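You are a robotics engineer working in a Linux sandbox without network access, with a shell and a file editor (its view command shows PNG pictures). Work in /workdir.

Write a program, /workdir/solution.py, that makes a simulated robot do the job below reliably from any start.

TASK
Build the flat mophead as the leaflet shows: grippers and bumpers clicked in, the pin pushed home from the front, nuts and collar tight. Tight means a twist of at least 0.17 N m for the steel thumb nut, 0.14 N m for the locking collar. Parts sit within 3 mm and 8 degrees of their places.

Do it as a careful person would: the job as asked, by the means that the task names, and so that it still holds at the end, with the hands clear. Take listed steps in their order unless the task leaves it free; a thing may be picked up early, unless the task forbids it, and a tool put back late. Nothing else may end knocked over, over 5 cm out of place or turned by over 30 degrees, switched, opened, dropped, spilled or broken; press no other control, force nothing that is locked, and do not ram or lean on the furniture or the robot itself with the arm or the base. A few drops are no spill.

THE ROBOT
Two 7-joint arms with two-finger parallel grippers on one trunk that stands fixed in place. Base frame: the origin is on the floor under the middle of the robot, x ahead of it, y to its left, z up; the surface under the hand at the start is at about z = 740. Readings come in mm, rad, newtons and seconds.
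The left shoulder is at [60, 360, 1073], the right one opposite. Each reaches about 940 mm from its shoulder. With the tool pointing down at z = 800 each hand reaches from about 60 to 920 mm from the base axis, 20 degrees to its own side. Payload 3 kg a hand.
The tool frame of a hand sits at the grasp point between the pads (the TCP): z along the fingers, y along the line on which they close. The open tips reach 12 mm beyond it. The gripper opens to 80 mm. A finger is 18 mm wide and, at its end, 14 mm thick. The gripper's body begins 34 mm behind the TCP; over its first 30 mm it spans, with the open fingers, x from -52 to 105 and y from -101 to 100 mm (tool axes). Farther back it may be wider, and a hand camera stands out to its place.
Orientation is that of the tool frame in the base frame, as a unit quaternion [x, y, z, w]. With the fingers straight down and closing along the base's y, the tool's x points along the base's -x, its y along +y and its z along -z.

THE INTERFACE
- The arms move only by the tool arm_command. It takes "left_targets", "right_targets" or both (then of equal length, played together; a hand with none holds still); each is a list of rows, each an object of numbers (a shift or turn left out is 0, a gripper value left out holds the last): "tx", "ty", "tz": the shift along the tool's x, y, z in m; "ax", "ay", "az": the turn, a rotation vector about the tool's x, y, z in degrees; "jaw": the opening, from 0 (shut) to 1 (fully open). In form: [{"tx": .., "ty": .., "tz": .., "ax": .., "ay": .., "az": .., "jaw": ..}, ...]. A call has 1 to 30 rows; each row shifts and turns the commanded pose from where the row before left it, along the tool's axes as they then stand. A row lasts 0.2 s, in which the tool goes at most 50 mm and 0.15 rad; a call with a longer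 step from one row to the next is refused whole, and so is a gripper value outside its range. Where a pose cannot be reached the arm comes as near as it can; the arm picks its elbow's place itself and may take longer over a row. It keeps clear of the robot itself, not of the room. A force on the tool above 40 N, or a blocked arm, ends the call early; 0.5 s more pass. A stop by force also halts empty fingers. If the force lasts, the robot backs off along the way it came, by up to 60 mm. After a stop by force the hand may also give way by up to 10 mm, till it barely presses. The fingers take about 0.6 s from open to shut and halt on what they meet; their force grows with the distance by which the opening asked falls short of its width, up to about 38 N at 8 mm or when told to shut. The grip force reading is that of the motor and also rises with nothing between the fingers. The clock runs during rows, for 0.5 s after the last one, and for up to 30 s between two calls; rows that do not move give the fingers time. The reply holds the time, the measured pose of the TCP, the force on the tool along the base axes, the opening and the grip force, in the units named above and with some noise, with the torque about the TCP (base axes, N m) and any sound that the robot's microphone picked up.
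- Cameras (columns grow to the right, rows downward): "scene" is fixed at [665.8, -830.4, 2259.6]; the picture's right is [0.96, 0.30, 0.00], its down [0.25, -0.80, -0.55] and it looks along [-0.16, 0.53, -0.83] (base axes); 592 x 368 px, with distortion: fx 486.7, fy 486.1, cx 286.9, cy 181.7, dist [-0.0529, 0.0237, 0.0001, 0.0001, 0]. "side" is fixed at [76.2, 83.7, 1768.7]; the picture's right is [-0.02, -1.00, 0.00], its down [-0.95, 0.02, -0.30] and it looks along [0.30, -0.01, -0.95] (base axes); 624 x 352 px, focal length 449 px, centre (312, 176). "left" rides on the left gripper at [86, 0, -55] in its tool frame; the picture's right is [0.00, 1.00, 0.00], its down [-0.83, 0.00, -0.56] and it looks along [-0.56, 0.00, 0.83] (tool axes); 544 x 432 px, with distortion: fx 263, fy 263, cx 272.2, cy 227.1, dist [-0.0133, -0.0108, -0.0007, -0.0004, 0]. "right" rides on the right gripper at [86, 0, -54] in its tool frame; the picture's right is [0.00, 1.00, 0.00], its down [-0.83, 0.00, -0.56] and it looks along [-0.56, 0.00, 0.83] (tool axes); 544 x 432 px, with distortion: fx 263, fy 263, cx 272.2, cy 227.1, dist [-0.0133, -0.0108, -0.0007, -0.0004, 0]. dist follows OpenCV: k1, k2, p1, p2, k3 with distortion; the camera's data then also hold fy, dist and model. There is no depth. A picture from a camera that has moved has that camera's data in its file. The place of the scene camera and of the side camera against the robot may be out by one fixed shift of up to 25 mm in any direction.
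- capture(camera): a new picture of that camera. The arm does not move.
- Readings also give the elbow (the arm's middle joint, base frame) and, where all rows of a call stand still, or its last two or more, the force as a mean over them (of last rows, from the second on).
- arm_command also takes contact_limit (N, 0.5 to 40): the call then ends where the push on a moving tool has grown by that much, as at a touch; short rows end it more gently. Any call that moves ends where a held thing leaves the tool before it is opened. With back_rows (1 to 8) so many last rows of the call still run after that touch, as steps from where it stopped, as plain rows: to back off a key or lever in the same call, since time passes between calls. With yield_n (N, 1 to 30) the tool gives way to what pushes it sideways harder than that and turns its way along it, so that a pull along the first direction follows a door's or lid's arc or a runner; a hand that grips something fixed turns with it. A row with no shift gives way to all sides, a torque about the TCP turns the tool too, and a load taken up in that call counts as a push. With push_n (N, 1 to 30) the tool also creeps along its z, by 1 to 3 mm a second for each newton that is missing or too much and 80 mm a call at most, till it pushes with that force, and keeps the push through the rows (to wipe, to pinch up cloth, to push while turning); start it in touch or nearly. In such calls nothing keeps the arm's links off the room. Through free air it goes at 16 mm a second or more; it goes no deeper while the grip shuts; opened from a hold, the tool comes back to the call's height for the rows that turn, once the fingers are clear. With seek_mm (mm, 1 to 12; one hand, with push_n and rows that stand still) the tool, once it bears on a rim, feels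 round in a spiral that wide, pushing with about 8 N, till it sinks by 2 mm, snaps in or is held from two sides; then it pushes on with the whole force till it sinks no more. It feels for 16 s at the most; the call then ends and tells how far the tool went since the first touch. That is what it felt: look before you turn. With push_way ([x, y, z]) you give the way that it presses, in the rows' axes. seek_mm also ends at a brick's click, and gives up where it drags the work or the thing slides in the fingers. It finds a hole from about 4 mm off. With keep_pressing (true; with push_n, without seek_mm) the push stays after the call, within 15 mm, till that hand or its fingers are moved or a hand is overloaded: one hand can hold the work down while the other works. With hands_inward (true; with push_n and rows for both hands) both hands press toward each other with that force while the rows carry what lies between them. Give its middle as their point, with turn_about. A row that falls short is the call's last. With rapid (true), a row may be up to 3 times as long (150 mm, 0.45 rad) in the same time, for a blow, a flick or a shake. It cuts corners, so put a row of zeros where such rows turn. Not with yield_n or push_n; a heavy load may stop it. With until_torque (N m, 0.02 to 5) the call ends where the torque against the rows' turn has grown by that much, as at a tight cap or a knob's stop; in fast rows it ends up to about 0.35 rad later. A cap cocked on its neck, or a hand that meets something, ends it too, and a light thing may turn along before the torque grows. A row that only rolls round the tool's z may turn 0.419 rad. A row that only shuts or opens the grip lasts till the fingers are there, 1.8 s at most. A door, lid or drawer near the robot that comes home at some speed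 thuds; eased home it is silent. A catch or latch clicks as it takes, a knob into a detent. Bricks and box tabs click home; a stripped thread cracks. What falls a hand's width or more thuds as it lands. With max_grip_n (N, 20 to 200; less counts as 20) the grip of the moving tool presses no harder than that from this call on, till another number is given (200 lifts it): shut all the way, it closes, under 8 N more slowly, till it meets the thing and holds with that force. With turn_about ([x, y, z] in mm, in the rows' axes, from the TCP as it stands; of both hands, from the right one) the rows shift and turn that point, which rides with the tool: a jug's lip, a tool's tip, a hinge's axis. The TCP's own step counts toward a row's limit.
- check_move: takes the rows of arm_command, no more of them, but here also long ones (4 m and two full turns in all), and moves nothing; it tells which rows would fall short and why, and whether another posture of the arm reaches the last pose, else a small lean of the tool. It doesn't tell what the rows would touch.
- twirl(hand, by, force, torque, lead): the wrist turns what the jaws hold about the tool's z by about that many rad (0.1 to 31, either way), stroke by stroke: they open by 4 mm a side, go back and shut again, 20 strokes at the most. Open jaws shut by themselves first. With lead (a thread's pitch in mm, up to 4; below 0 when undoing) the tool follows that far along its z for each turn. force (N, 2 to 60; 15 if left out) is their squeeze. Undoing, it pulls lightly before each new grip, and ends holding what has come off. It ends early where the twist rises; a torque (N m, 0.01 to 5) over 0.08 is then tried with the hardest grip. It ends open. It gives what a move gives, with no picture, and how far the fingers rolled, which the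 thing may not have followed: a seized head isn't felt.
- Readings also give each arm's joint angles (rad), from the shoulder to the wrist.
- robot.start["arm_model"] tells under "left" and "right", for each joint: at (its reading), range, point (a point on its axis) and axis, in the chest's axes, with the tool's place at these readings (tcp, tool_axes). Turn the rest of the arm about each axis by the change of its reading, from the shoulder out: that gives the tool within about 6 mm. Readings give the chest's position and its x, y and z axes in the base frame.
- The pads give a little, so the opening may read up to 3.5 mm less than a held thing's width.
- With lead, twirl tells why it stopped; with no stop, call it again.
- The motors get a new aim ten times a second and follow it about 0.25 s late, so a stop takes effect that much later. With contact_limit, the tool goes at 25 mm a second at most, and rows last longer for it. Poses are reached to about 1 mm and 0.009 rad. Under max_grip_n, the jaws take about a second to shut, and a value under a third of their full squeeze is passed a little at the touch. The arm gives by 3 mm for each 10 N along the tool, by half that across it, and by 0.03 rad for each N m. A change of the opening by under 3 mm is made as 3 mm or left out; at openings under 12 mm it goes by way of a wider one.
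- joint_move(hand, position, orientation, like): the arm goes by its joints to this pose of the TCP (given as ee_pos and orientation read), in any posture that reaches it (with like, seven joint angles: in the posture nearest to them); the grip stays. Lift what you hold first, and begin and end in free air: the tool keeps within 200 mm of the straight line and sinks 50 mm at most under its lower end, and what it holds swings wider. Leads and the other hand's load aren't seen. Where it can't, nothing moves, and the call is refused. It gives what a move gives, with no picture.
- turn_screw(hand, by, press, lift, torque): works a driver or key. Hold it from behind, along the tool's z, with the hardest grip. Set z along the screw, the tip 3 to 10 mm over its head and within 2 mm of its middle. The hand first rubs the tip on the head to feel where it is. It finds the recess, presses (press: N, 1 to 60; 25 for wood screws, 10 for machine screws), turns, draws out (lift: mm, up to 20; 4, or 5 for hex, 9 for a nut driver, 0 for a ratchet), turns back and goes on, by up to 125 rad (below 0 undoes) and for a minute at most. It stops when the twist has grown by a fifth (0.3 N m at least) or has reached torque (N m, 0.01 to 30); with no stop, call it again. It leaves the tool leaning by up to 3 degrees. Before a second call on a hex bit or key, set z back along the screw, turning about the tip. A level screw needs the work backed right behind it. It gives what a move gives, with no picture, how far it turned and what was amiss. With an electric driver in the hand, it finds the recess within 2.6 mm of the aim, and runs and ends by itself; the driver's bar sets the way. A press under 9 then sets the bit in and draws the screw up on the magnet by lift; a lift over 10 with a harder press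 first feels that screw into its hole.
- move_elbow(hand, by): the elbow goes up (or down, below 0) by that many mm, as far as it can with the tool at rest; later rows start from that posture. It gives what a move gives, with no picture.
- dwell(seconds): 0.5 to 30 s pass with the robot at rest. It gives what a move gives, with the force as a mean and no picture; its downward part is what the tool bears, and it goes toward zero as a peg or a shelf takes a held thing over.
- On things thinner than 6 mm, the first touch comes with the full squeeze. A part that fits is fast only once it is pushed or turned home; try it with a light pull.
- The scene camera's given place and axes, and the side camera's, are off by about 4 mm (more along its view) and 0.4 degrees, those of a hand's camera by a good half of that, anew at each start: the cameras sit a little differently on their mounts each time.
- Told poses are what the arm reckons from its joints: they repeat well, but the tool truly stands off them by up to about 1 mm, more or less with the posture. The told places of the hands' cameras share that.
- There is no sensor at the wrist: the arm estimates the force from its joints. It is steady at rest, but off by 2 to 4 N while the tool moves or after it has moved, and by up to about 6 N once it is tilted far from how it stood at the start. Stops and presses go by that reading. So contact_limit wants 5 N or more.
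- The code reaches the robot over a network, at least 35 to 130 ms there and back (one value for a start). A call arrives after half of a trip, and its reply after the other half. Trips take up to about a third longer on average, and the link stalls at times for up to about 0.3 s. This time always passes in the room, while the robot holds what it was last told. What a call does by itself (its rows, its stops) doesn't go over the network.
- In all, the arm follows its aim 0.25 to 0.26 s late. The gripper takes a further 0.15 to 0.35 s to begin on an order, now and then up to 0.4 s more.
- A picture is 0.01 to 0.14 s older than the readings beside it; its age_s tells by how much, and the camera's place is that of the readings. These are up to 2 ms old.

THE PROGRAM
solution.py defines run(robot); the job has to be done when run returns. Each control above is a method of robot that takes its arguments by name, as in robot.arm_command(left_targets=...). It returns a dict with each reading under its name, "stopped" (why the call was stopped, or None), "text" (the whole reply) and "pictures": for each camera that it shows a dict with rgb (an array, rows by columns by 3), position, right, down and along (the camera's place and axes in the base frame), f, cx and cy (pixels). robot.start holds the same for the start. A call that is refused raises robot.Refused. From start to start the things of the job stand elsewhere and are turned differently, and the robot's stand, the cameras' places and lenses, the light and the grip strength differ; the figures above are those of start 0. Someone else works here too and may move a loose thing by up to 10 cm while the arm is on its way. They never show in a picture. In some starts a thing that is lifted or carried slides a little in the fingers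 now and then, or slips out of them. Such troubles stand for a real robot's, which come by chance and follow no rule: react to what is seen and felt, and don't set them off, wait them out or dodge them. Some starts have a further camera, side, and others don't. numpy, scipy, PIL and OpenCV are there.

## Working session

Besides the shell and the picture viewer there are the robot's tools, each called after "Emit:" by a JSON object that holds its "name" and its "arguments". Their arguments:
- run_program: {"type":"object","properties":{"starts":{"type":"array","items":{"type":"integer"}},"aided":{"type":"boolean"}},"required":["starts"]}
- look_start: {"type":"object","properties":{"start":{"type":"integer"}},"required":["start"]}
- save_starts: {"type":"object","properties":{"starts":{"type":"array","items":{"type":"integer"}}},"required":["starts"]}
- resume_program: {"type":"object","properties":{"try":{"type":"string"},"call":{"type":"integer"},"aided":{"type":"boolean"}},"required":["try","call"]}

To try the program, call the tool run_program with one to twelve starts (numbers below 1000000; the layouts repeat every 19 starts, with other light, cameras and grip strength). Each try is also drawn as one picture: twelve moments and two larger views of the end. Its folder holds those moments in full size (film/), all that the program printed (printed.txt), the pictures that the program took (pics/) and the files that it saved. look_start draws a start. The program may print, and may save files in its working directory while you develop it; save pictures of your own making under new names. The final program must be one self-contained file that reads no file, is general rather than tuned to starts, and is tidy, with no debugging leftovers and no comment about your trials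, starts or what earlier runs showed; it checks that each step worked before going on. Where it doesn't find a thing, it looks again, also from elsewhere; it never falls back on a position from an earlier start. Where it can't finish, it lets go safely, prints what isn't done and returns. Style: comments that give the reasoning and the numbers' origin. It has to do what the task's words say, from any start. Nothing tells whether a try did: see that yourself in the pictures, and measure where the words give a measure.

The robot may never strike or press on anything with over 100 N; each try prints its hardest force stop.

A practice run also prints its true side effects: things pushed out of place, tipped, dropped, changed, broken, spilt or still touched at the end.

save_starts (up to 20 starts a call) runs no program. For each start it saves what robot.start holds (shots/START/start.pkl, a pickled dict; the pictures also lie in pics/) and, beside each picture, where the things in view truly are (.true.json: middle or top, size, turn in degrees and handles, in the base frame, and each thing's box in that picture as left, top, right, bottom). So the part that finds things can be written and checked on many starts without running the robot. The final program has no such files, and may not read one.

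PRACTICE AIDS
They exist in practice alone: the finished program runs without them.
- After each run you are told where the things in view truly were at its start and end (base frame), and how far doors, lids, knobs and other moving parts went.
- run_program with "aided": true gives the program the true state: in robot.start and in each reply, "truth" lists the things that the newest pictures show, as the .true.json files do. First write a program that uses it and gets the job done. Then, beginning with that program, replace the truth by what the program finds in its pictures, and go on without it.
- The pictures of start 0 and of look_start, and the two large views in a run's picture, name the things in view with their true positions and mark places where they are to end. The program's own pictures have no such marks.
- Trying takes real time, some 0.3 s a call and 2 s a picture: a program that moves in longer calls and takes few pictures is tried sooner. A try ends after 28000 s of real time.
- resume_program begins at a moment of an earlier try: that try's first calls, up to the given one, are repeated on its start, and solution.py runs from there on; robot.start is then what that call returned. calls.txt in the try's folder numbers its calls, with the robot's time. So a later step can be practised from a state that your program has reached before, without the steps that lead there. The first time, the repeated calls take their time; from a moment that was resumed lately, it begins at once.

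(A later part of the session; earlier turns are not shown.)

View /workdir/pics/m1.png

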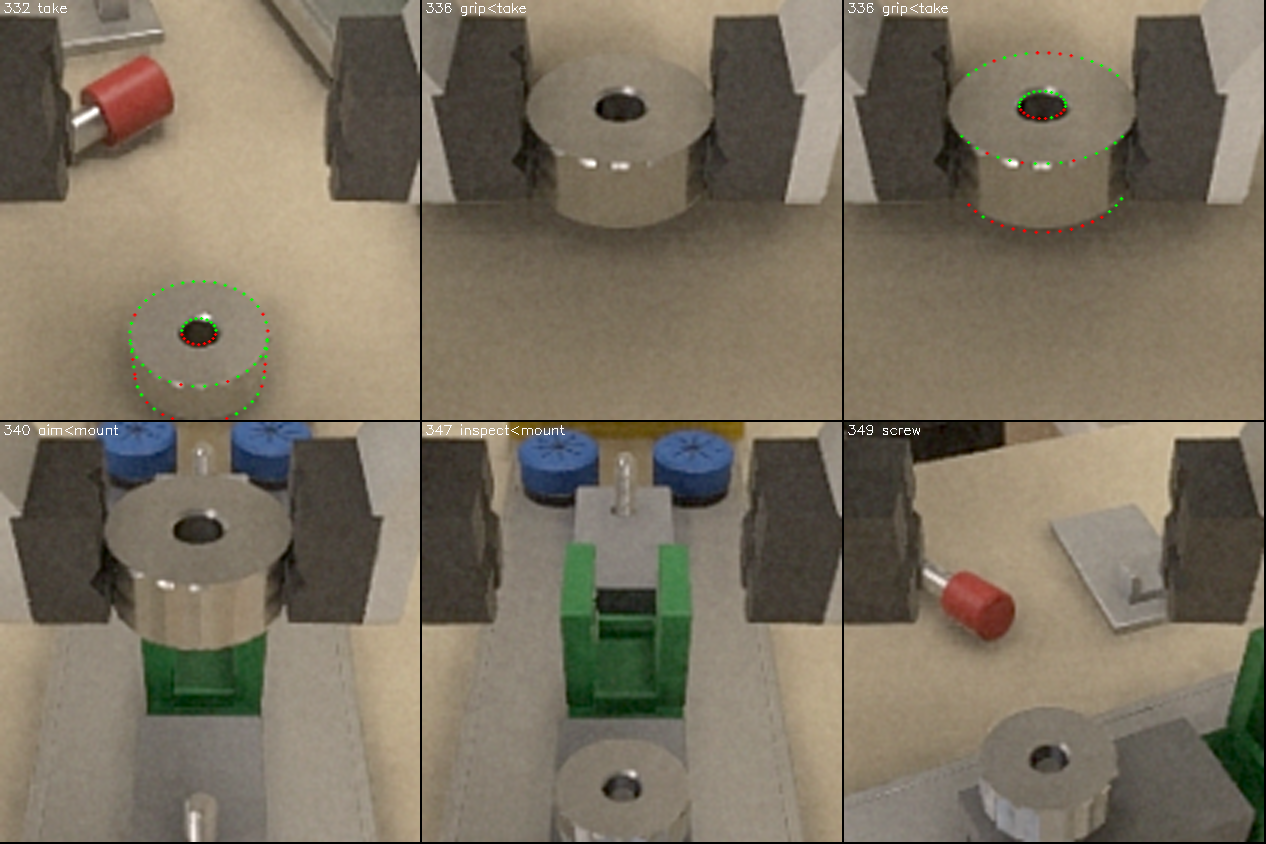

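```bash
cd /workdir && wc -l src/*.py && cat src/a_geo.py
```

```text
  312 src/a_geo.py
  217 src/b_vis.py
  193 src/c_find.py
  171 src/d_arm.py
  158 src/e_bench.py
  213 src/f_plan.py
  473 src/g_job.py
 1737 total
import copy
import functools
import itertools
from collections import namedtuple

import cv2
import numpy as np
from scipy.spatial.transform import Rotation


# ---------------------------------------------------------------------------------------------
# Geometry. Lengths are in mm and angles in degrees, unless a name says otherwise.
# ---------------------------------------------------------------------------------------------

def rot(axis, degrees):
    return cv2.Rodrigues(np.eye(3)['xyz'.index(axis)] * np.radians(degrees))[0]


def turn_of(matrix):
    """The rotation vector of a matrix, in degrees."""
    return np.degrees(Rotation.from_matrix(matrix).as_rotvec())


def wrap(angle, period=360.0):
    return (angle + period / 2) % period - period / 2


def norm(vector):
    return float(np.linalg.norm(vector))


class Pose:
    """A rigid placement: outer = R @ inner + p."""

    def __init__(self, p=(0, 0, 0), R=None):
        self.p = np.array(p, float)
        self.R = np.eye(3) if R is None else np.array(R, float)

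    def __matmul__(self, other):
        return Pose(self.R @ other.p + self.p, self.R @ other.R)

    def __call__(self, points):
        return np.asarray(points, float) @ self.R.T + self.p

    def __repr__(self):
        return f'({self.p[0]:.1f}, {self.p[1]:.1f}, {self.p[2]:.1f}; yaw {self.yaw:.1f}, lean {self.lean:.1f})'

    @property
    def inv(self):
        return Pose(-self.R.T @ self.p, self.R.T)

    @property
    def yaw(self):
        """Taken from the y axis, which stays level when a tool tilts forward."""
        return float(np.degrees(np.arctan2(-self.R[0, 1], self.R[1, 1])))

    @property
    def lean(self):
        return float(np.degrees(np.arccos(min(1.0, abs(self.R[2, 2])))))

    def moved(self, shift):
        return Pose(self.p + shift, self.R)

    def raised(self, by):
        return self.moved((0, 0, by))

    def at_height(self, z):
        return Pose((*self.p[:2], z), self.R)

    def nudged(self, by):
        """Shifted by by[:3] and turned by by[3:], both in its own axes."""
        return self @ Pose(by[:3], cv2.Rodrigues(np.radians(by[3:6]))[0])

    def to(self, other):
        """The nudge that takes this pose to the other."""
        step = self.inv @ other
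        return np.r_[step.p, turn_of(step.R)]


def level(x, y, z, yaw=0.0):
    return Pose((x, y, z), rot('z', yaw))


def downward(p, yaw=0.0, tilt=0.0):
    """A tool pose with the fingers down, tilted away from the camera's side by tilt."""
    return Pose(p, rot('z', yaw) @ rot('y', 180 - tilt))


def spaced(lo, hi, step):
    count = max(1, int(round((hi - lo) / step)))
    return lo + (np.arange(count) + 0.5) * (hi - lo) / count


class Box:
    """A box along a part's axes. The tone names its colour; drawn tells if its edges are matched."""

    def __init__(self, x, y, z, tone='grey', drawn=True):
        self.lo, self.hi = np.sort(np.array([x, y, z], float), axis=1).T
        self.tone, self.drawn = tone, drawn

    def enter(self, eye, rays, grow=0.0):
        """How far along each ray the solid begins (inf for a miss)."""
        rays = np.where(np.abs(rays) < 1e-9, 1e-9, rays)
        a, b = (self.lo - grow - eye) / rays, (self.hi + grow - eye) / rays
        near, far = np.minimum(a, b).max(1), np.maximum(a, b).min(1)
        return np.where((near < far) & (far > 0), near, np.inf)

    def distance(self, points):
        out = np.maximum(self.lo - points, points - self.hi)
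        return np.linalg.norm(np.maximum(out, 0), axis=1) + np.minimum(out.max(1), 0)

    @property
    def corners(self):
        return mesh(*zip(self.lo, self.hi))

    def outline(self, eye, step):
        """Points along the edges, and the edges' directions there."""
        points, tangents = [], []
        for k in range(3):
            i, j = (k + 1) % 3, (k + 2) % 3
            along = spaced(self.lo[k], self.hi[k], step)
            for a, b in itertools.product((self.lo, self.hi), repeat=2):
                edge = np.empty((len(along), 3))
                edge[:, i], edge[:, j], edge[:, k] = a[i], b[j], along
                points.append(edge)
                tangents.append(np.tile(np.eye(3)[k], (len(along), 1)))
        return np.vstack(points), np.vstack(tangents)


class Round:
    """A cylinder along one of a part's axes; with a bore it is a tube."""

    def __init__(self, axis, at, radius, span, tone='grey', drawn=True, bore=0.0):
        self.k = 'xyz'.index(axis)
        self.across = [i for i in range(3) if i != self.k]
        self.at, self.radius, self.span = np.array(at, float), radius, np.sort(span)
        self.tone, self.drawn, self.bore = tone, drawn, bore

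    def _within(self, eye, rays, radius):
        e, d = eye[self.across] - self.at, rays[:, self.across]
        a, b = (d * d).sum(1) + 1e-12, d @ e
        root = np.sqrt(np.maximum(b * b - a * (e @ e - radius * radius), 0))
        return (-b - root) / a, (-b + root) / a

    def enter(self, eye, rays, grow=0.0):
        d = np.where(np.abs(rays[:, self.k]) < 1e-9, 1e-9, rays[:, self.k])
        a, b = (self.span[0] - grow - eye[self.k]) / d, (self.span[1] + grow - eye[self.k]) / d
        near, far = self._within(eye, rays, self.radius + grow)
        near, far = np.maximum(near, np.minimum(a, b)), np.minimum(far, np.maximum(a, b))
        if self.bore:
            first, last = self._within(eye, rays, self.bore - grow)
            near = np.where((first < near) & (near < last), last, near)
        return np.where((near < far) & (far > 0), near, np.inf)

    def _lift(self, across, along):
        points = np.empty((len(across), 3))
        points[:, self.across], points[:, self.k] = across, along
        return points

    def rims(self, step):
        points, tangents = [], []
        for radius in filter(None, (self.radius, self.bore)):
            angle = spaced(0, 2 * np.pi, min(step / radius, 0.5))
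            ring = np.c_[np.cos(angle), np.sin(angle)]
            for end in self.span:
                points.append(self._lift(self.at + radius * ring, end))
                tangents.append(self._lift(ring[:, ::-1] * [-1, 1], 0))
        return points, tangents

    def outline(self, eye, step):
        """The rims, and the two lines along which the eye's rays graze the side."""
        points, tangents = self.rims(step)
        e = eye[self.across] - self.at
        half = np.arccos(min(1.0, self.radius / (np.hypot(*e) + 1e-9)))
        along = spaced(*self.span, step)
        for angle in np.arctan2(e[1], e[0]) + np.array([-half, half]):
            graze = self.at + self.radius * np.array([np.cos(angle), np.sin(angle)])
            points.append(self._lift(np.tile(graze, (len(along), 1)), along))
            tangents.append(self._lift(np.zeros((len(along), 2)), 1))
        return np.vstack(points), np.vstack(tangents)


class Hole(Round):
    """A narrow bore, of which only the mouths are seen."""

    def __init__(self, axis, at, radius, span):
        super().__init__(axis, at, radius, span, 'hole')

    def enter(self, eye, rays, grow=0.0):
        return np.full(len(rays), np.inf)

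    def outline(self, eye, step):
        return tuple(map(np.vstack, self.rims(step / 2)))


class Placed:
    """A solid of one part, as it sits on another."""

    def __init__(self, solid, pose, drawn):
        self.solid, self.pose, self.back = solid, pose, pose.inv
        self.tone, self.drawn = solid.tone, solid.drawn and drawn

    def enter(self, eye, rays, grow=0.0):
        return self.solid.enter(self.back(eye), rays @ self.pose.R, grow)

    def outline(self, eye, step):
        points, tangents = self.solid.outline(self.back(eye), step)
        return self.pose(points), tangents @ self.pose.R.T


def first_hit(solids, eye, rays, grow=0.0):
    """How far along each ray the nearest solid lies, and which one that is."""
    depth = np.array([solid.enter(eye, rays, grow) for solid in solids])
    return depth.min(0), depth.argmin(0)


def mesh(*axes):
    return np.stack(np.meshgrid(*axes, indexing='ij'), -1).reshape(-1, len(axes))


def skin(shape, pose, step):
    """Points on a shape's edges and on the faces that show from above, with their tones."""
    eye = pose.inv(pose.p + (0, 1, 1e5))
    edges = [pose(solid.outline(eye, step)[0]) for solid in shape]
    which = np.concatenate([np.full(len(edge), k) for k, edge in enumerate(edges)])
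    edges = np.vstack(edges)
    rays = pose.inv(mesh(*(spaced(lo, hi, step) for lo, hi in zip(edges.min(0)[:2], edges.max(0))), pose.p[2:])) - eye
    depth, hit = first_hit(shape, eye, rays)
    met = np.isfinite(depth)
    tones = np.array([solid.tone for solid in shape])[np.r_[which, hit[met]]]
    return np.vstack([edges, pose(eye + rays[met] * depth[met, None])]), tones


# ---------------------------------------------------------------------------------------------
# The parts, as measured in close pictures. Each has its origin under its middle, as it stands
# on the table. The frame's x runs along it, and its y points to the back.
# ---------------------------------------------------------------------------------------------

TABLE = 740.0               # as the task gives it; every descent is guarded by force
SIDES = (1, -1)
ROUND = ('gripper', 'nut', 'collar')
CORNERS = tuple(itertools.product(SIDES, SIDES))
PLATE = 10.0                # the frame's thickness
BLOCK_TOP = 24.0            # the top of the blocks that carry the studs
STUD_X, STUD_TOP = 64.0, 51.0
RING_X, RING_Y, RING_TOP = 124.0, 24.0, 14.0
PEG_X, PEG_Y, PEG_TOP = 176.0, 26.0, 17.0
CLAMP_HOLE = 12.5           # from the clamp's middle
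CHEEK, FORK_TOP, FORK_FLOOR, FORK_HOLE = 14.4, 44.8, 18.5, 34.0
SOCKET_TOP = 95.5
PIN_HEAD, PIN_SHAFT = 17.3, 32.2    # the pin's origin is on its axis, under the head; x to the tip

SHAPES = {
    'frame': [Box((-190, 190), (-45, 45), (0, PLATE), drawn=False)]
    + [Box((s * 42.15, s * 77.85), (-9.85, 9.85), (PLATE, BLOCK_TOP - 0.1), 'black') for s in SIDES]
    + [Round('z', (s * STUD_X, 0), 3, (BLOCK_TOP - 0.1, STUD_TOP), drawn=False) for s in SIDES]
    + [Round('z', (s * RING_X, t * RING_Y), 14.4, (PLATE, RING_TOP), 'black', bore=10.65) for s, t in CORNERS]
    + [Box((s * 22.6, s * 37.85), (t * 5.6, t * 9.9), (PLATE, BLOCK_TOP - 0.1), 'black') for s, t in CORNERS]
    + [Round('z', (s * PEG_X, t * PEG_Y), 4, (PLATE, PEG_TOP), drawn=False) for s, t in CORNERS],
    'gripper': [Round('z', (0, 0), 14.3, (5.5, 14.2), 'blue'), Round('z', (0, 0), 10, (0, 5.5), 'blue', drawn=False)],
    'bumper': [Box((-13.85, 13.85), (-46.8, 46.8), (0.4, 14.9), 'yellow')],
    'fork': [Box((-21.65, 21.65), (-14.2, 14.2), (0.3, 17), 'green'), Round('x', (0, 8.9), 4.8, (-37.1, 37.1), 'green')]
    + [Box((-13.8, 13.8), (s * 7.5, s * CHEEK), (17, FORK_TOP - 0.2), 'green') for s in SIDES]
    + [Hole('y', (0, FORK_HOLE), 4.5, (s * 7.5, s * CHEEK)) for s in SIDES],
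    'clamp': [Box((-26.3, 26.3), (-14.35, 14.35), (0, 16.8)), Hole('z', (CLAMP_HOLE, 0), 3.75, (6, 16.8))],
    'nut': [Round('z', (0, 0), 12, (3, 13.8)), Hole('z', (0, 0), 3, (3, 13.8))],
    'socket': [Box((-11.8, 11.8), (-6.85, 6.85), (0, 33.3), 'black'), Hole('y', (0, 15.4), 4.35, (-6.85, 6.85)),
               Round('z', (0, 0), 15.7, (33.3, 77.8), 'black'), Round('z', (0, 0), 13.9, (77.8, 95), 'black')],
    'pin': [Round('x', (0, 0), 7.2, (-PIN_HEAD, 0), 'red'), Round('x', (0, 0), 3.95, (0, PIN_SHAFT - 0.5))],
    'collar': [Round('z', (0, 0), 19.65, (0.2, 21.7), 'red', bore=15.2)],
    # An A3 board that leans back by 27 degrees on a prop; its origin is under the middle of its foot.
    'leaflet': [Placed(Box((-210, 210), (0, 4), (0, 297)), Pose(R=rot('x', -27)), False),
                Box((-210, 210), (10, 193), (0, 5), drawn=False)],
}


# height: of the TCP over the part's base (the pin's axis); it keeps the tips 2 to 3 mm off what lies below.
# entry: how deep the part goes in. push: in N; a click takes up to 22. seats: its places in the frame's axes.
# holds: the hand's yaw and place on the part, and the width that the jaws then read; the best comes first.
# The order of the parts is the leaflet's.
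Part = namedtuple('Part', 'name height entry push seats holds')
PARTS = {
    'gripper': Part('cloth gripper', 18, 4, 28, [level(s * RING_X, t * RING_Y, PLATE) for s, t in CORNERS], [(0, 0, 0, 27.5)]),
    'bumper': Part('bumper', 15, 7, 30, [level(s * PEG_X, 0, PLATE) for s in SIDES],
                   [(90, 0, y, 27.4) for y in (0, 16, -16, 36, -36)]),
    'fork': Part('fork', 39, 14, 8, [level(0, 0, PLATE)], [(0, 0, 0, 28.7), (90, 0, 11, 27.5), (90, 0, -11, 27.5)]),
    'clamp': Part('clamp', 15, 33.5, 8, [level(s * (STUD_X - CLAMP_HOLE), 0, 17.5, 90 - 90 * s) for s in SIDES],
                  [(yaw, x, 0, 28.5) for x in (0, 14, -14) for yaw in (0, 180)] + [(yaw, 0, 0, 52.4) for yaw in (90, 270)]),
    'nut': Part('thumb nut', 15.5, 6.6, 6, [level(s * STUD_X, 0, 34.5) for s in SIDES], [(0, 0, 0, 23.8)]),
    'socket': Part('socket', 72, 26.5, 8, [level(0, 0, PLATE + FORK_FLOOR)], [(yaw, 0, 0, 31.7) for yaw in range(0, 180, 30)]),
    'pin': Part('pin', 6.7, PIN_SHAFT, 20, [level(0, -CHEEK, PLATE + FORK_HOLE, 90)], [(180, 0, 0, 13.5), (0, 0, 0, 13.5)]),
    'collar': Part('collar', 19, 9.5, 6, [level(0, 0, 106)], [(0, 0, 0, 38.9)]),
}

# length: how far the part is screwed down. height: of the TCP over its final base, such that the pads
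# have it all the way. tight: the task's least twist in N m. torque: the twist that is given, with margin.
Thread = namedtuple('Thread', 'pitch length height tight torque')
THREADS = {'nut': Thread(1.5, 9.9, 17, 0.17, 0.24), 'collar': Thread(3.0, 8.5, 20, 0.14, 0.25)}


def fingers(width):
    """The fingers at an opening, in tool axes: the pad with its holder, and the stem above."""
    return [Box(x, (s * (width / 2 + lo), s * (width / 2 + hi)), z)
            for s in SIDES for x, lo, hi, z in (((-9, 9), 0, 14.5, (-6, 10.5)), ((-10.5, 10.5), 9, 21, (-18, -4)),
                                                ((-10.5, 10.5), 12, 27, (-40, -18)))]


def hand(width):
    """Fingers, body, the box at its back and the camera with its strut, as they show in the pictures."""
    return fingers(width) + [Box((-21, 21), (-101, 101), (-50, -34)), Box((-32, 32), (-103, 103), (-110, -44)),
                             Box((-52, -31), (-18, 18), (-82, -36)), Box((72, 106), (-46, 46), (-88, -44)),
                             Box((30, 75), (-20, 20), (-100, -66))]
```

```bash
cd /workdir && cat src/d_arm.py
```

```text
# ---------------------------------------------------------------------------------------------
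# Moving
# ---------------------------------------------------------------------------------------------

class Trouble(Exception):
    """A step did not go as it should; it may be tried again."""


class Link:
    """The robot, with its latest readings."""

    def __init__(self, robot):
        self.robot, self.readings = robot, robot.start
        self.snaps = 0      # how often a part was heard to click in

    def call(self, control, **arguments):
        try:
            reply = getattr(self.robot, control)(**arguments)
        except self.robot.Refused as refusal:
            raise Trouble(f'{control} was refused: {refusal}') from None
        if 'left_ee_pos' in reply:
            self.readings = reply
        self.snaps += any('snap' in line or 'click' in line for line in reply['text'].split('\n') if 'heard' in line)
        return reply


def as_row(step):
    return dict(zip(('tx', 'ty', 'tz', 'ax', 'ay', 'az'), map(float, np.r_[step[:3] / 1000, step[3:]])))


STILL = {'tx': 0.0}


class Arm:
    def __init__(self, link, name):
        self.link, self.name = link, name
        self.side = 1 if name == 'left' else -1
        start = link.robot.start
        model = start['arm_model'][name]
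        chest = Pose(start['chest position'], np.array(start['chest axes']).T)
        self.zero, self.limits = np.array(model['at']), np.array(model['range'])
        self.pivots, self.axes = chest(model['point']), np.array(model['axis']) @ chest.R.T
        self.tool_at_zero = chest @ Pose(model['tcp'], Rotation.from_matrix(np.array(model['tool_axes']).T).as_matrix())
        self.fix, self.tint, self.mounts = Pose(), None, []
        # The thing in the jaws, its pose in the tool's axes, its width and how it was first seen there.
        self.load = self.inhand = self.held_width = self.sighted = None

    def read(self, what):
        return self.link.readings[f'{self.name}_{what}']

    @property
    def pose(self):
        return Pose(self.read('ee_pos'), Rotation.from_quat(self.read('orientation')).as_matrix())

    @property
    def joints(self):
        return np.array(self.read('joint angles'), float)

    @property
    def width(self):
        return float(self.read('grip_width'))

    @property
    def force(self):
        return np.array(self.read('ft_force'), float)

    def forward(self, joints):
        """The tool's pose at these joint angles (rad), and a point on each joint's axis, and the axes."""
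        chain, pivots, axes = Pose(), [], []
        for pivot, axis, angle in zip(self.pivots, self.axes, joints - self.zero):
            pivots.append(chain(pivot))
            axes.append(chain.R @ axis)
            turn = cv2.Rodrigues(axis * angle)[0]
            chain = chain @ Pose(pivot - turn @ pivot, turn)
        return chain @ self.tool_at_zero, np.array(pivots), np.array(axes)

    def solve(self, pose, near=None, flipped=False):
        """Joint angles that reach the pose well within their ranges, or None.

        Unless a posture is given to stay near, the third joint is held at 0. The elbow then stands
        straight over the line from shoulder to wrist, farthest from walls, table and other arm.
        flipped asks for the posture in which the forearm is rolled over.
        """
        if near is None:
            out = pose.p - 200 * pose.R[:, 2] - self.pivots[0]
            bearing = np.arctan2(out[1], out[0])
            middle = self.limits[6].mean()
            roll = wrap(self.side * (np.radians(pose.yaw) - bearing) - middle, 2 * np.pi) + middle
            near = [-self.side * bearing, 0.4, 0] + ([2.2, -1.9, 0.6, -0.5] if flipped else [2.0, 0, 0.8, roll])
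        joints, free = np.array(near, float), [0, 1, 3, 4, 5, 6]
        for _ in range(20):
            tool, pivots, axes = self.forward(joints)
            error = np.r_[pose.p - tool.p, cv2.Rodrigues(pose.R @ tool.R.T)[0].ravel()]
            if norm(error[:3]) < 0.2 and norm(error[3:]) < 0.002:
                return joints if self.leeway(joints) > 0 else None
            jacobian = np.vstack([np.cross(axes, tool.p - pivots).T, axes.T])
            step = np.linalg.lstsq(jacobian[:, free], error, rcond=1e-7)[0]
            joints[free] += step * min(1.0, 0.5 / np.abs(step).max())
        return None

    def leeway(self, joints):
        """The least room that a joint has (rad). Under 0.7 rad the elbow is all but straight."""
        return min((joints - self.limits[:, 0]).min() - 0.04, (self.limits[:, 1] - joints).min() - 0.04, joints[3] - 0.7)

    def rows(self, rows, **options):
        for first in range(0, len(rows), 30):
            reply = self.link.call('arm_command', **{f'{self.name}_targets': rows[first:first + 30]}, **options)
            if reply['stopped']:
                break
        return reply

    def line(self, *goals, stride=40.0, rest=0, jaw=None, **options):
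        """Goes straight through the goals, stride mm a row at most, and then rests for some rows."""
        rows, here = [], self.pose
        for goal in goals:
            whole = here.to(goal)
            count = int(max(1, np.ceil(norm(whole[:3]) / stride), np.ceil(norm(whole[3:]) / 7)))
            way = [here.nudged(whole * k / count) for k in range(count + 1)]
            rows += [as_row(a.to(b)) for a, b in zip(way, way[1:])]
            here = goal
        if jaw is not None:
            rows[0]['jaw'] = jaw / 80
        return self.rows(rows + [STILL] * rest, **options)

    def arrived(self, reply, goal):
        if reply['stopped'] or norm(self.pose.p - goal.p) > 8:
            raise Trouble(f"the {self.name} hand was held up: {reply['stopped'] or 'out of reach'}")

    def go(self, *goals, **options):
        """A move through free air."""
        if max(np.abs(self.pose.to(goal)).max() for goal in goals) > 0.4:
            self.arrived(self.line(*goals, **options), goals[-1])

    def feel(self, goal, limit=5, stride=1.5):
        """Goes slowly till it touches something, and tells if it did."""
        return bool(self.line(goal, stride=stride, contact_limit=limit)['stopped'])

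    def push(self, force, way=(0, 0, -1), rows=(STILL,) * 8, **options):
        """Presses along a direction of the base frame."""
        return self.rows(list(rows), push_n=force, push_way=(self.pose.R.T @ way).tolist(), **options)

    def posture(self, pose, joints):
        self.arrived(self.link.call('joint_move', hand=self.name, position=pose.p.tolist(),
                                    orientation=Rotation.from_matrix(pose.R).as_quat().tolist(), like=joints.tolist()), pose)

    def jaw(self, width, **options):
        if options or abs(width - self.width) > 1:
            self.rows([{'jaw': float(np.clip(width / 80, 0, 1))}], **options)

    def view_of(self, picture):
        view = View(picture, self.fix, self.tint)
        # The camera's pose is told in finer steps than the tool's, so the tool is placed from it.
        self.mounts.append(view.told.inv @ self.pose)
        mount = Pose(np.median([m.p for m in self.mounts], axis=0), Rotation.from_matrix([m.R for m in self.mounts]).mean().as_matrix())
        view.tool = view.told @ mount
        view.hand = [(fingers(self.width), view.tool, 1.5)]
        return view

    def calibrate(self, views):
        """Learns the camera's place on its mount and its colour cast from views over the table."""
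        fixes = sorted((camera_fix(view, self.width) for view in views), key=lambda fix: -fix[1])[:3]
        self.fix = Pose(np.median([fix.p for fix, _ in fixes], axis=0), fixes[0][0].R)
        top = mesh(np.arange(460, 700, 8), np.arange(-380, 400, 8), [TABLE])
        self.tint = np.median(np.vstack([view.sample('log', view.project(top[view.shows(top)])[None])[0] for view in views]), 0)
        for view in views:
            view.camera, view.tint = view.told @ self.fix, self.tint

    def look(self):
        return self.view_of(self.link.call('capture', camera=self.name)['pictures'][self.name])
```

```bash
cd /workdir && cat src/g_job.py
```

```text
# ---------------------------------------------------------------------------------------------
# The job
# ---------------------------------------------------------------------------------------------

# The fork and the socket sit with play, so what goes onto them is aimed at them, not at the frame.
BASES = {'socket': ('fork', (3, 3, 1, 1, 0.3, 1)), 'pin': ('fork', (2, 2, 1, 0.3, 0.3, 1)), 'collar': ('socket', (3, 3, 1, 1, 1, 1))}
CLICKED = {'gripper': 14.2, 'bumper': 14.9}     # the parts that click in, and their heights
SOFT, HARD = 20, 200                            # limits on the grip, in N
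TIPS = 12.4                                     # how far the shut tips reach beyond the TCP


class Job:
    def __init__(self, robot):
        self.link = Link(robot)
        self.arms = [Arm(self.link, name) for name in ('left', 'right')]
        self.bench = Bench()
        self.planner = Planner(self.bench, self.arms)
        self.tight = []
        self.surveys = 0

    # Getting about and looking round

    def other(self, arm):
        return self.arms[arm is self.arms[0]]

    def travel(self, arm, goal, flipped=False):
        route = self.planner.route(arm, goal, flipped)
        if route is None:
            self.park(arm)
            route = self.planner.route(arm, goal, flipped)
        if route is None:
            raise Trouble(f'there is no clear way for the {arm.name} hand')
        start, end, joints = route
        arm.go(start)
        arm.posture(end, joints)
        arm.go(goal)

    def park(self, arm):
        goal = parked(arm)
        if norm(arm.pose.to(goal)) > 5:
            route = self.planner.route(arm, goal)
            # With no way known to be clear, the one that begins high is the safest.
            arm.line(route[0] if route else arm.pose.at_height(max(arm.pose.p[2], TABLE + 220)))
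            arm.posture(goal, arm.solve(goal))

    def survey(self, leniency=0.0):
        """Each hand looks down from four places over its half of the table; every other time, from others."""
        shift = np.array([-30, -45]) * (self.surveys % 2)
        self.surveys += 1
        views = []
        for arm in self.arms:
            self.park(arm)
        for arm in self.arms:
            arm.jaw(80)
            own = []
            for x, y in np.array([(440, 370), (440, 125), (670, 125), (670, 370)]) + shift:
                pose = Pose((x, y * arm.side, parked(arm).p[2]), parked(arm).R)
                if norm(arm.pose.to(pose)) > 5:
                    arm.posture(pose, arm.solve(pose))
                own.append(arm.look())
            arm.posture(parked(arm), arm.solve(parked(arm)))
            if arm.tint is None:
                arm.calibrate(own)
            views += own
        self.bench.survey(views, leniency)

    def refit(self, thing, views):
        """Places a loose part more exactly. From afar, the socket's turn and the clamp's ends are in doubt."""
        kind, yaws = thing.kind, {'socket': range(0, 180, 30), 'clamp': (0, 180)}.get(thing.kind, (0,))
        fits = [fit_shape(views, thing.shape, thing.pose @ level(0, 0, 0, yaw), slack_at_rest(kind, thing.pose, 4, 8),
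                          self.bench.hiding(thing), (8, 5, 3, 2)) for yaw in yaws]
        best = max(fits, key=lambda fit: fit.share + 0.03 * (fit is fits[0]))
        if best.share < 0.42:
            raise Trouble(f'the {PARTS[kind].name} is not where it was')
        thing.move(best.pose if kind == 'pin' or thing.tipped else best.pose.at_height(thing.pose.p[2]))

    def refit_frame(self, view, others):
        frame = self.bench.frame
        fit = fit_shape([view], frame.shape, frame.pose, (3, 3, 1.5, 0.3, 0.3, 1), others, (8, 5, 3, 2))
        if fit.share < 0.42:
            raise Trouble('the frame is not where it was')
        frame.move(level(*fit.pose.p[:2], TABLE, fit.pose.yaw))

    def refit_part(self, view, kind, seat, slack, others=()):
        """The fit of a part that sits on the frame."""
        frame = self.bench.frame.pose
        return fit_shape([view], SHAPES[kind], frame @ seat, slack, [(self.bench.assembly(seat), frame), *others])

    # Taking and leaving

    def take(self, planning):
        """Plans, looks from high up, plans anew if the part lies otherwise, looks from near by, and takes it."""
        for _ in range(3):
            plan = planning()
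            if plan is None:
                raise Trouble('the part was not found, or no hand can get at it')
            arm, thing = plan.arm, plan.thing
            thing.move(plan.start)
            self.park(self.other(arm))
            self.travel(arm, (plan.start @ plan.grip).raised(115))
            arm.jaw(plan.width + 12)
            high = arm.look()
            self.bench.check_unmoved(high)
            self.refit(thing, [high])
            change = plan.start.to(thing.pose)
            if norm(change[:2]) < 7 and norm(change[3:]) < 10:
                break
        else:
            raise Trouble(f'the {PARTS[thing.kind].name} looks different each time')
        arm.go((thing.pose @ plan.grip).raised(45), rest=1)
        self.refit(thing, [arm.look()])
        grasp = thing.pose @ plan.grip
        arm.go(grasp.raised(30), stride=8)
        if arm.feel(grasp, 8, 4):
            if arm.pose.p[2] > grasp.p[2] + 4:
                raise Trouble(f'something is in the way at the {PARTS[thing.kind].name}')
            arm.go(arm.pose.raised(1))
        self.grip(arm, thing, plan.width)
        arm.go(arm.pose.raised(50))
        return plan

    def grip(self, arm, thing, width):
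        """Shuts the jaws, and measures the part's pose in them while the table still fixes its height."""
        arm.jaw(0, max_grip_n=HARD)
        if abs(arm.width - width) > 2.5:
            raise Trouble(f'the jaws shut on {arm.width} mm, not on the {PARTS[thing.kind].name}')
        view = arm.look()
        fit = fit_shape([view], thing.shape, thing.pose, slack_at_rest(thing.kind, thing.pose, 2, 3), self.bench.hiding(thing))
        self.bench.loose.remove(thing)
        arm.load, arm.inhand, arm.held_width = thing, view.tool.inv @ fit.pose, arm.width
        arm.sighted = self.sight_load(arm, view, arm.inhand)

    def sight_load(self, arm, view, inhand):
        """The held part's pose in the tool as one picture gives it. It can slide along the pads and
        swivel between them."""
        shape = [Placed(solid, inhand, True) for solid in arm.load.shape]
        fit = fit_shape([view], shape, view.tool, (3, 0.5, 3, 0.5, 5, 0.5), (), (8, 5, 3, 2))
        return Fit(view.tool.inv @ fit.pose @ inhand, fit.share)

    def follow_load(self, arm, view):
        """Checks that the part is still held. One picture misjudges depth, but alike each time, so
        only a change from the first sight counts as a slide."""
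        name = PARTS[arm.load.kind].name
        if abs(arm.width - arm.held_width) > 3:
            raise Trouble(f'the {name} has slipped from the fingers')
        now = self.sight_load(arm, view, arm.sighted.pose)
        if now.share < 0.5 * arm.sighted.share:
            raise Trouble(f'the {name} has shifted far in the fingers')
        slide = now.pose @ arm.sighted.pose.inv
        if norm(slide((0, 0, 6)) - (0, 0, 6)) > 1.2 or norm(turn_of(slide.R)) > 2.5:
            arm.inhand, arm.sighted = slide @ arm.inhand, now
        return [(arm.load.shape, view.tool @ arm.inhand)]

    def let_go(self, arm, gap=10):
        thing, pose = arm.load, arm.pose @ arm.inhand
        arm.load = None
        arm.jaw(arm.width + gap)
        return thing, pose

    def lay(self, arm, place, gap=10):
        """Sets the load on the table and opens the jaws."""
        self.travel(arm, (place @ arm.inhand.inv).raised(60))
        view = arm.look()
        self.follow_load(arm, view)
        self.bench.check_unmoved(view)
        goal = place @ arm.inhand.inv
        arm.go(goal.raised(25))
        arm.feel(goal.raised(5), 8, 4) or arm.feel(goal.raised(-4))
        if arm.pose.p[2] > goal.p[2] + 7:
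            raise Trouble('the free spot is taken')
        thing, pose = self.let_go(arm, gap)
        thing.move(at_rest(thing.kind, pose.p[:2], place.yaw))
        self.bench.loose.append(thing)
        return thing

    def move_aside(self, plan):
        tipped = plan.thing.tipped
        self.lay(plan.arm, plan.place)
        plan.arm.go(plan.arm.pose.raised(60))
        if tipped:
            self.survey()

    # Putting together

    def aim(self, arm, seat, turn=Pose()):
        """Looks, and tells where the tool must be for its load to sit in the seat."""
        view, kind = arm.look(), arm.load.kind
        held = self.follow_load(arm, view)
        self.refit_frame(view, held)
        place = self.bench.frame.pose @ seat
        if kind in BASES:
            base, slack = BASES[kind]
            fit = self.refit_part(view, base, PARTS[base].seats[0], slack, held)
            if fit.share < 0.4:
                raise Trouble(f'the {PARTS[base].name} is not in its place')
            seen = fit.pose @ PARTS[base].seats[0].inv @ seat
            place = level(*seen.p[:2], seen.p[2] if kind == 'pin' else place.p[2], seen.yaw)
        return place @ turn @ arm.inhand.inv

    def mount(self, plan):
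        """Lowers the held part into its seat, pushes it home and lets go."""
        arm, kind, seat, snaps = plan.arm, plan.thing.kind, plan.seat, self.link.snaps
        part, start = PARTS[kind], seat.raised(THREADS[kind].length if kind in THREADS else 0)
        turn = level(0, 0, 0, plan.place.yaw - (self.bench.frame.pose @ seat).yaw)
        goal = self.bench.frame.pose @ start @ turn @ arm.inhand.inv
        self.travel(arm, goal.raised(part.entry + 45))
        goal = self.aim(arm, start, turn)
        for _ in range(3):
            arm.go(goal.raised(part.entry + 10), rest=1)
            goal = self.aim(arm, start, turn)
            if self.lower(arm, goal, part) or self.link.snaps > snaps:
                break
            arm.feel(arm.pose.at_height(goal.p[2] + part.entry + 10), 10, 4)
        else:
            raise Trouble(f'the {part.name} does not go in')
        self.let_go(arm)
        self.bench.set_built(self.bench.built + [(kind, seat)])
        arm.go(arm.pose.raised(50), rest=1)
        self.inspect(arm, kind, seat, start @ turn)
        if kind in CLICKED and self.link.snaps == snaps:
            self.press(arm, kind, seat)

    def lower(self, arm, goal, part):
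        """Goes down till the part bears, and tells if it got home. On a rim it feels round for the way in."""
        def gap():
            return arm.pose.p[2] - goal.p[2]

        arm.go(goal.raised(part.entry + 3), stride=3)
        arm.feel(goal.raised(-4))
        if gap() > 2.5:
            arm.push(part.push, seek_mm=4)
        elif part.push > 20:
            arm.push(part.push)
        return gap() < 2.5

    def inspect(self, arm, kind, seat, expected):
        """Checks by sight that a part has stayed where it was left."""
        view = arm.look()
        self.refit_frame(view, [])
        frame = self.bench.frame.pose
        fit = fit_shape([view], SHAPES[kind], frame @ expected, (2, 2, 2, 1, 1, 2 * (kind not in ROUND)), [(self.bench.assembly(seat), frame)])
        if fit.share < 0.3 or norm((frame @ expected).to(fit.pose)[:3]) > 5:
            self.bench.set_built([entry for entry in self.bench.built if entry[1] is not seat])
            raise Trouble(f'the {PARTS[kind].name} does not sit in its place')

    def press(self, arm, kind, seat):
        """Clicks a part in with the shut tips."""
        top = downward((self.bench.frame.pose @ seat)((0, 0, CLICKED[kind] + TIPS)), arm.pose.yaw)
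        arm.jaw(0)
        arm.go(top.raised(35), top.raised(7))
        arm.feel(top.raised(-4))
        arm.push(30)
        arm.go(top.raised(50))

    def screw(self, kind, seat):
        """Screws a nut or the collar down in strokes, and tightens it."""
        thread, width = THREADS[kind], PARTS[kind].holds[0][3]
        tcp = (self.bench.frame.pose @ seat).raised(thread.height).p
        plan = self.planner.screwing(kind, tcp)
        if plan is None:
            raise Trouble(f'no hand has room to turn the {PARTS[kind].name}')
        _, arm, yaw, stroke = plan
        self.park(self.other(arm))
        self.travel(arm, downward(tcp, yaw).raised(50))
        arm.jaw(width + 10)
        view = arm.look()
        self.bench.check_unmoved(view)
        self.refit_frame(view, [])
        fits = [fit_shape([view], SHAPES[kind], (self.bench.frame.pose @ seat).raised(up), (2, 2, 1, 0, 0, 0),
                          [(self.bench.assembly(seat), self.bench.frame.pose)]) for up in np.linspace(0, thread.length, 4)]
        fit = max(fits, key=lambda fit: fit.share)
        ready = downward((*fit.pose.p[:2], tcp[2]), yaw)
        arm.go(ready.raised(25))
        if arm.feel(ready, 8, 4) and arm.pose.p[2] > tcp[2] + 3:
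            raise Trouble(f'the fingers do not pass round the {PARTS[kind].name}')

        def twist(angle, step, torque, grip):
            """One stroke, clockwise from above and down the thread, and back with open jaws."""
            count = int(np.ceil(angle / step))
            arm.jaw(0, max_grip_n=grip)
            if abs(arm.width - width) > 3:
                raise Trouble(f'the {PARTS[kind].name} is not between the fingers')
            stopped = arm.rows([as_row(np.array([0, 0, thread.pitch / 360, 0, 0, 1]) * angle / count)] * count, until_torque=torque)['stopped']
            turned = (yaw - arm.pose.yaw + 10) % 360 - 10
            back = [as_row(np.array([0, 0, -thread.pitch / 360, 0, 0, -1]) * turned / count)] * count
            arm.rows([{'jaw': (width + 8) / 80}] + back)
            if norm(arm.pose.to(ready)) > 2.5:
                arm.go(ready)
            if stopped and 'torque' not in stopped:
                raise Trouble(f'turning was held up: {stopped}')
            return bool(stopped), turned

        # The soft grip slips before a fast stroke can overstrain the thread; the last twist is slow.
        left = 1.6 * 360 * thread.length / thread.pitch
        while left > 0:
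            bears, turned = twist(stroke, 22, 0.1, SOFT)
            left -= max(turned, 30)
            if bears and twist(40, 2, thread.torque, HARD)[0]:
                break
        else:
            raise Trouble(f'the {PARTS[kind].name} does not get tight')
        arm.go(ready.raised(50), rest=1)
        self.inspect(arm, kind, seat, seat)
        self.tight.append(seat)

    def insert_pin(self, plan):
        arm, seat = plan.arm, plan.seat
        # The jaws open by 2 mm a side only, so that the pin can't roll off while the hand tilts.
        pin = self.lay(arm, plan.place, 4)
        arm.go(arm.pose.raised(2), (pin.pose @ PIN_HOLD).raised(3), rest=1)
        self.refit(pin, [arm.look()])
        grasp = at_rest('pin', pin.pose.p[:2], plan.place.yaw) @ PIN_HOLD
        arm.go(grasp.raised(3))
        if arm.feel(grasp.raised(-4), 5, 1):
            arm.go(arm.pose.raised(1.2), rest=1)
        self.grip(arm, pin, plan.width)
        arm.go(arm.pose.raised(60))

        def short(gap):
            return Pose((-gap, 0, 0))

        self.travel(arm, self.bench.frame.pose @ seat @ short(60) @ arm.inhand.inv, flipped=True)
        goal = self.aim(arm, seat)
        self.hold_frame(self.other(arm))
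        way = (self.bench.frame.pose @ seat).R[:, 0]

        def gap():
            return (goal.p - arm.pose.p) @ way

        try:
            for _ in range(3):
                for ahead in (50, 41):
                    arm.go(goal.moved(-ahead * way), rest=1)
                    goal = self.aim(arm, seat)
                arm.go(goal.moved(-36 * way), rest=1)
                arm.feel(goal.moved(2 * way), 6)
                if gap() > 28:
                    arm.push(12, way, seek_mm=3)
                if 1.5 < gap() < 28:
                    arm.push(PARTS['pin'].push, way)
                    # The arm is sprung by 0.2 mm for each newton, and would jump when the jaws open.
                    arm.rows([as_row(np.r_[arm.pose.R.T @ way * -0.15 * PARTS['pin'].push, 0, 0, 0])])
                if gap() < 8:
                    break
                arm.line(arm.pose.moved((gap() - 50) * way), stride=3)
            else:
                raise Trouble('the pin does not go in')
            self.let_go(arm)
            self.bench.set_built(self.bench.built + [('pin', seat)])
            arm.go(arm.pose.moved(-30 * way), rest=1)
            self.push_pin_home(arm)
        finally:
            helper = self.other(arm)
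            helper.line(helper.pose.raised(70))
            self.park(helper)

    def hold_frame(self, arm):
        """Presses the loose frame to the table, on a rear gripper, turned to keep clear of the other hand."""
        frame = self.bench.frame.pose
        top = downward(frame((-arm.side * RING_X, RING_Y, PLATE + CLICKED['gripper'] + TIPS)), frame.yaw + 90 - arm.side * 140)
        arm.jaw(0)
        self.travel(arm, top.raised(70))
        arm.go(top.raised(6))
        arm.feel(top.raised(-4))
        arm.push(30, keep_pressing=True)

    def push_pin_home(self, arm):
        """With the hand in front of the pin: measures how far it stands out, and pushes it in with the shut tips."""
        seat = PARTS['pin'].seats[0]
        for _ in range(4):
            view = arm.look()
            self.refit_frame(view, [])
            fork = self.refit_part(view, 'fork', PARTS['fork'].seats[0], BASES['pin'][1]).pose
            home = fork @ PARTS['fork'].seats[0].inv @ seat
            others = [(self.bench.assembly(seat), self.bench.frame.pose)]
            fit = max((fit_shape([view], SHAPES['pin'], home @ Pose((-out, 0, 0)), (3, 0.3, 0.3, 0, 0.3, 0.3), others)
                       for out in (0, 4, 8, 12)), key=lambda fit: fit.share)
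            out = -home.to(fit.pose)[0]
            if fit.share > 0.4 and out < 1.3:
                return
            # At this slant the tips' front edge lies 15 mm ahead of the TCP and 3.7 mm under it.
            touch = level(*home.p, home.yaw) @ downward((-PIN_HEAD - 15, 0, 3.7), 180, PIN_TILT)
            way, back = home.R[:, 0], arm.pose
            arm.jaw(0)
            arm.go(touch.moved(-(out + 6) * way), rest=1)
            arm.feel(touch.moved(1.5 * way), 6 + out, 1)
            arm.go(back, rest=1)
            arm.jaw(30)
        raise Trouble('the pin is not home')

    def check_pin(self):
        """Twisting the collar works the pin out a little."""
        before = self.bench.frame.pose @ PARTS['pin'].seats[0] @ Pose((-35, 0, 0)) @ PIN_HOLD
        best = cheapest((self.planner.cost(arm, before, 30, [self.bench.frame], (0, 50), True), arm) for arm in self.arms)
        if best is None:
            raise Trouble('no hand gets in front of the pin')
        arm = best[1]
        self.park(self.other(arm))
        arm.jaw(30)
        self.travel(arm, before.moved(before.R[:, 2] * (-30, -30, 0)), flipped=True)
        arm.go(before, rest=1)
        self.push_pin_home(arm)

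    # The steps, and what is done when one goes wrong

    def free_pin(self):
        if self.planner.freeing_pin():
            self.move_aside(self.take(self.planner.freeing_pin))

    def fit_part(self, kind, count):
        """Sees to it that so many parts of a kind are on the frame."""
        moved = []
        while len(PARTS[kind].seats) - len(self.bench.open_seats(kind)) < count:
            plan = self.take(lambda: self.planner.next_move(kind, moved))
            if plan.seat is None:
                self.move_aside(plan)
                moved.append(plan.thing)
                if len(moved) > 4:
                    raise Trouble(f'no hand can get at the {PARTS[kind].name}')
            elif kind == 'pin':
                self.insert_pin(plan)
            else:
                self.mount(plan)
        for _, seat in [entry for entry in self.bench.built if entry[0] == kind and kind in THREADS]:
            if seat not in self.tight:
                self.screw(kind, seat)

    def stand_clear(self):
        """Lays down what is held, and takes the hands away."""
        for arm in sorted(self.arms, key=lambda arm: arm.pose.p[2]):
            if arm.load and arm.width > 8:
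                arm.feel(arm.pose.at_height(max(arm.pose.p[2], TABLE + 110)), 15, 5)
                arm.held_width, arm.sighted = arm.width, Fit(arm.sighted.pose)
                self.lay(arm, self.planner.putting_down(arm))
            arm.load = None
            if arm.pose.p[2] < TABLE + 160:
                arm.jaw(arm.width + 6)
                arm.line(arm.pose.raised(50))
            self.park(arm)

    def attempt(self, step, tries=6):
        """Does a step; after a trouble it clears the hands, looks round again and begins the step anew."""
        for failures in range(tries):
            try:
                if failures or self.bench.frame is None:
                    self.stand_clear()
                    self.survey(0.04 * max(failures - 1, 0))
                step()
                return True
            except Trouble as trouble:
                print(f'Trouble: {trouble}.')
        return False

    def steps(self):
        yield 'making room for the pin', self.free_pin
        for kind, part in PARTS.items():
            for count in range(1, len(part.seats) + 1):
                yield f'{part.name} {count} of {len(part.seats)}', functools.partial(self.fit_part, kind, count)
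        yield 'the last check of the pin', self.check_pin


def run(robot):
    job = Job(robot)
    undone = list(job.steps())
    while undone and job.attempt(undone[0][1]):
        undone.pop(0)
    try:
        job.stand_clear()
    except Trouble as trouble:
        print(f'The hands are not clear: {trouble}.')
    print(f"Not done: {', '.join(name for name, _ in undone)}." if undone else 'The mophead is built.')
```

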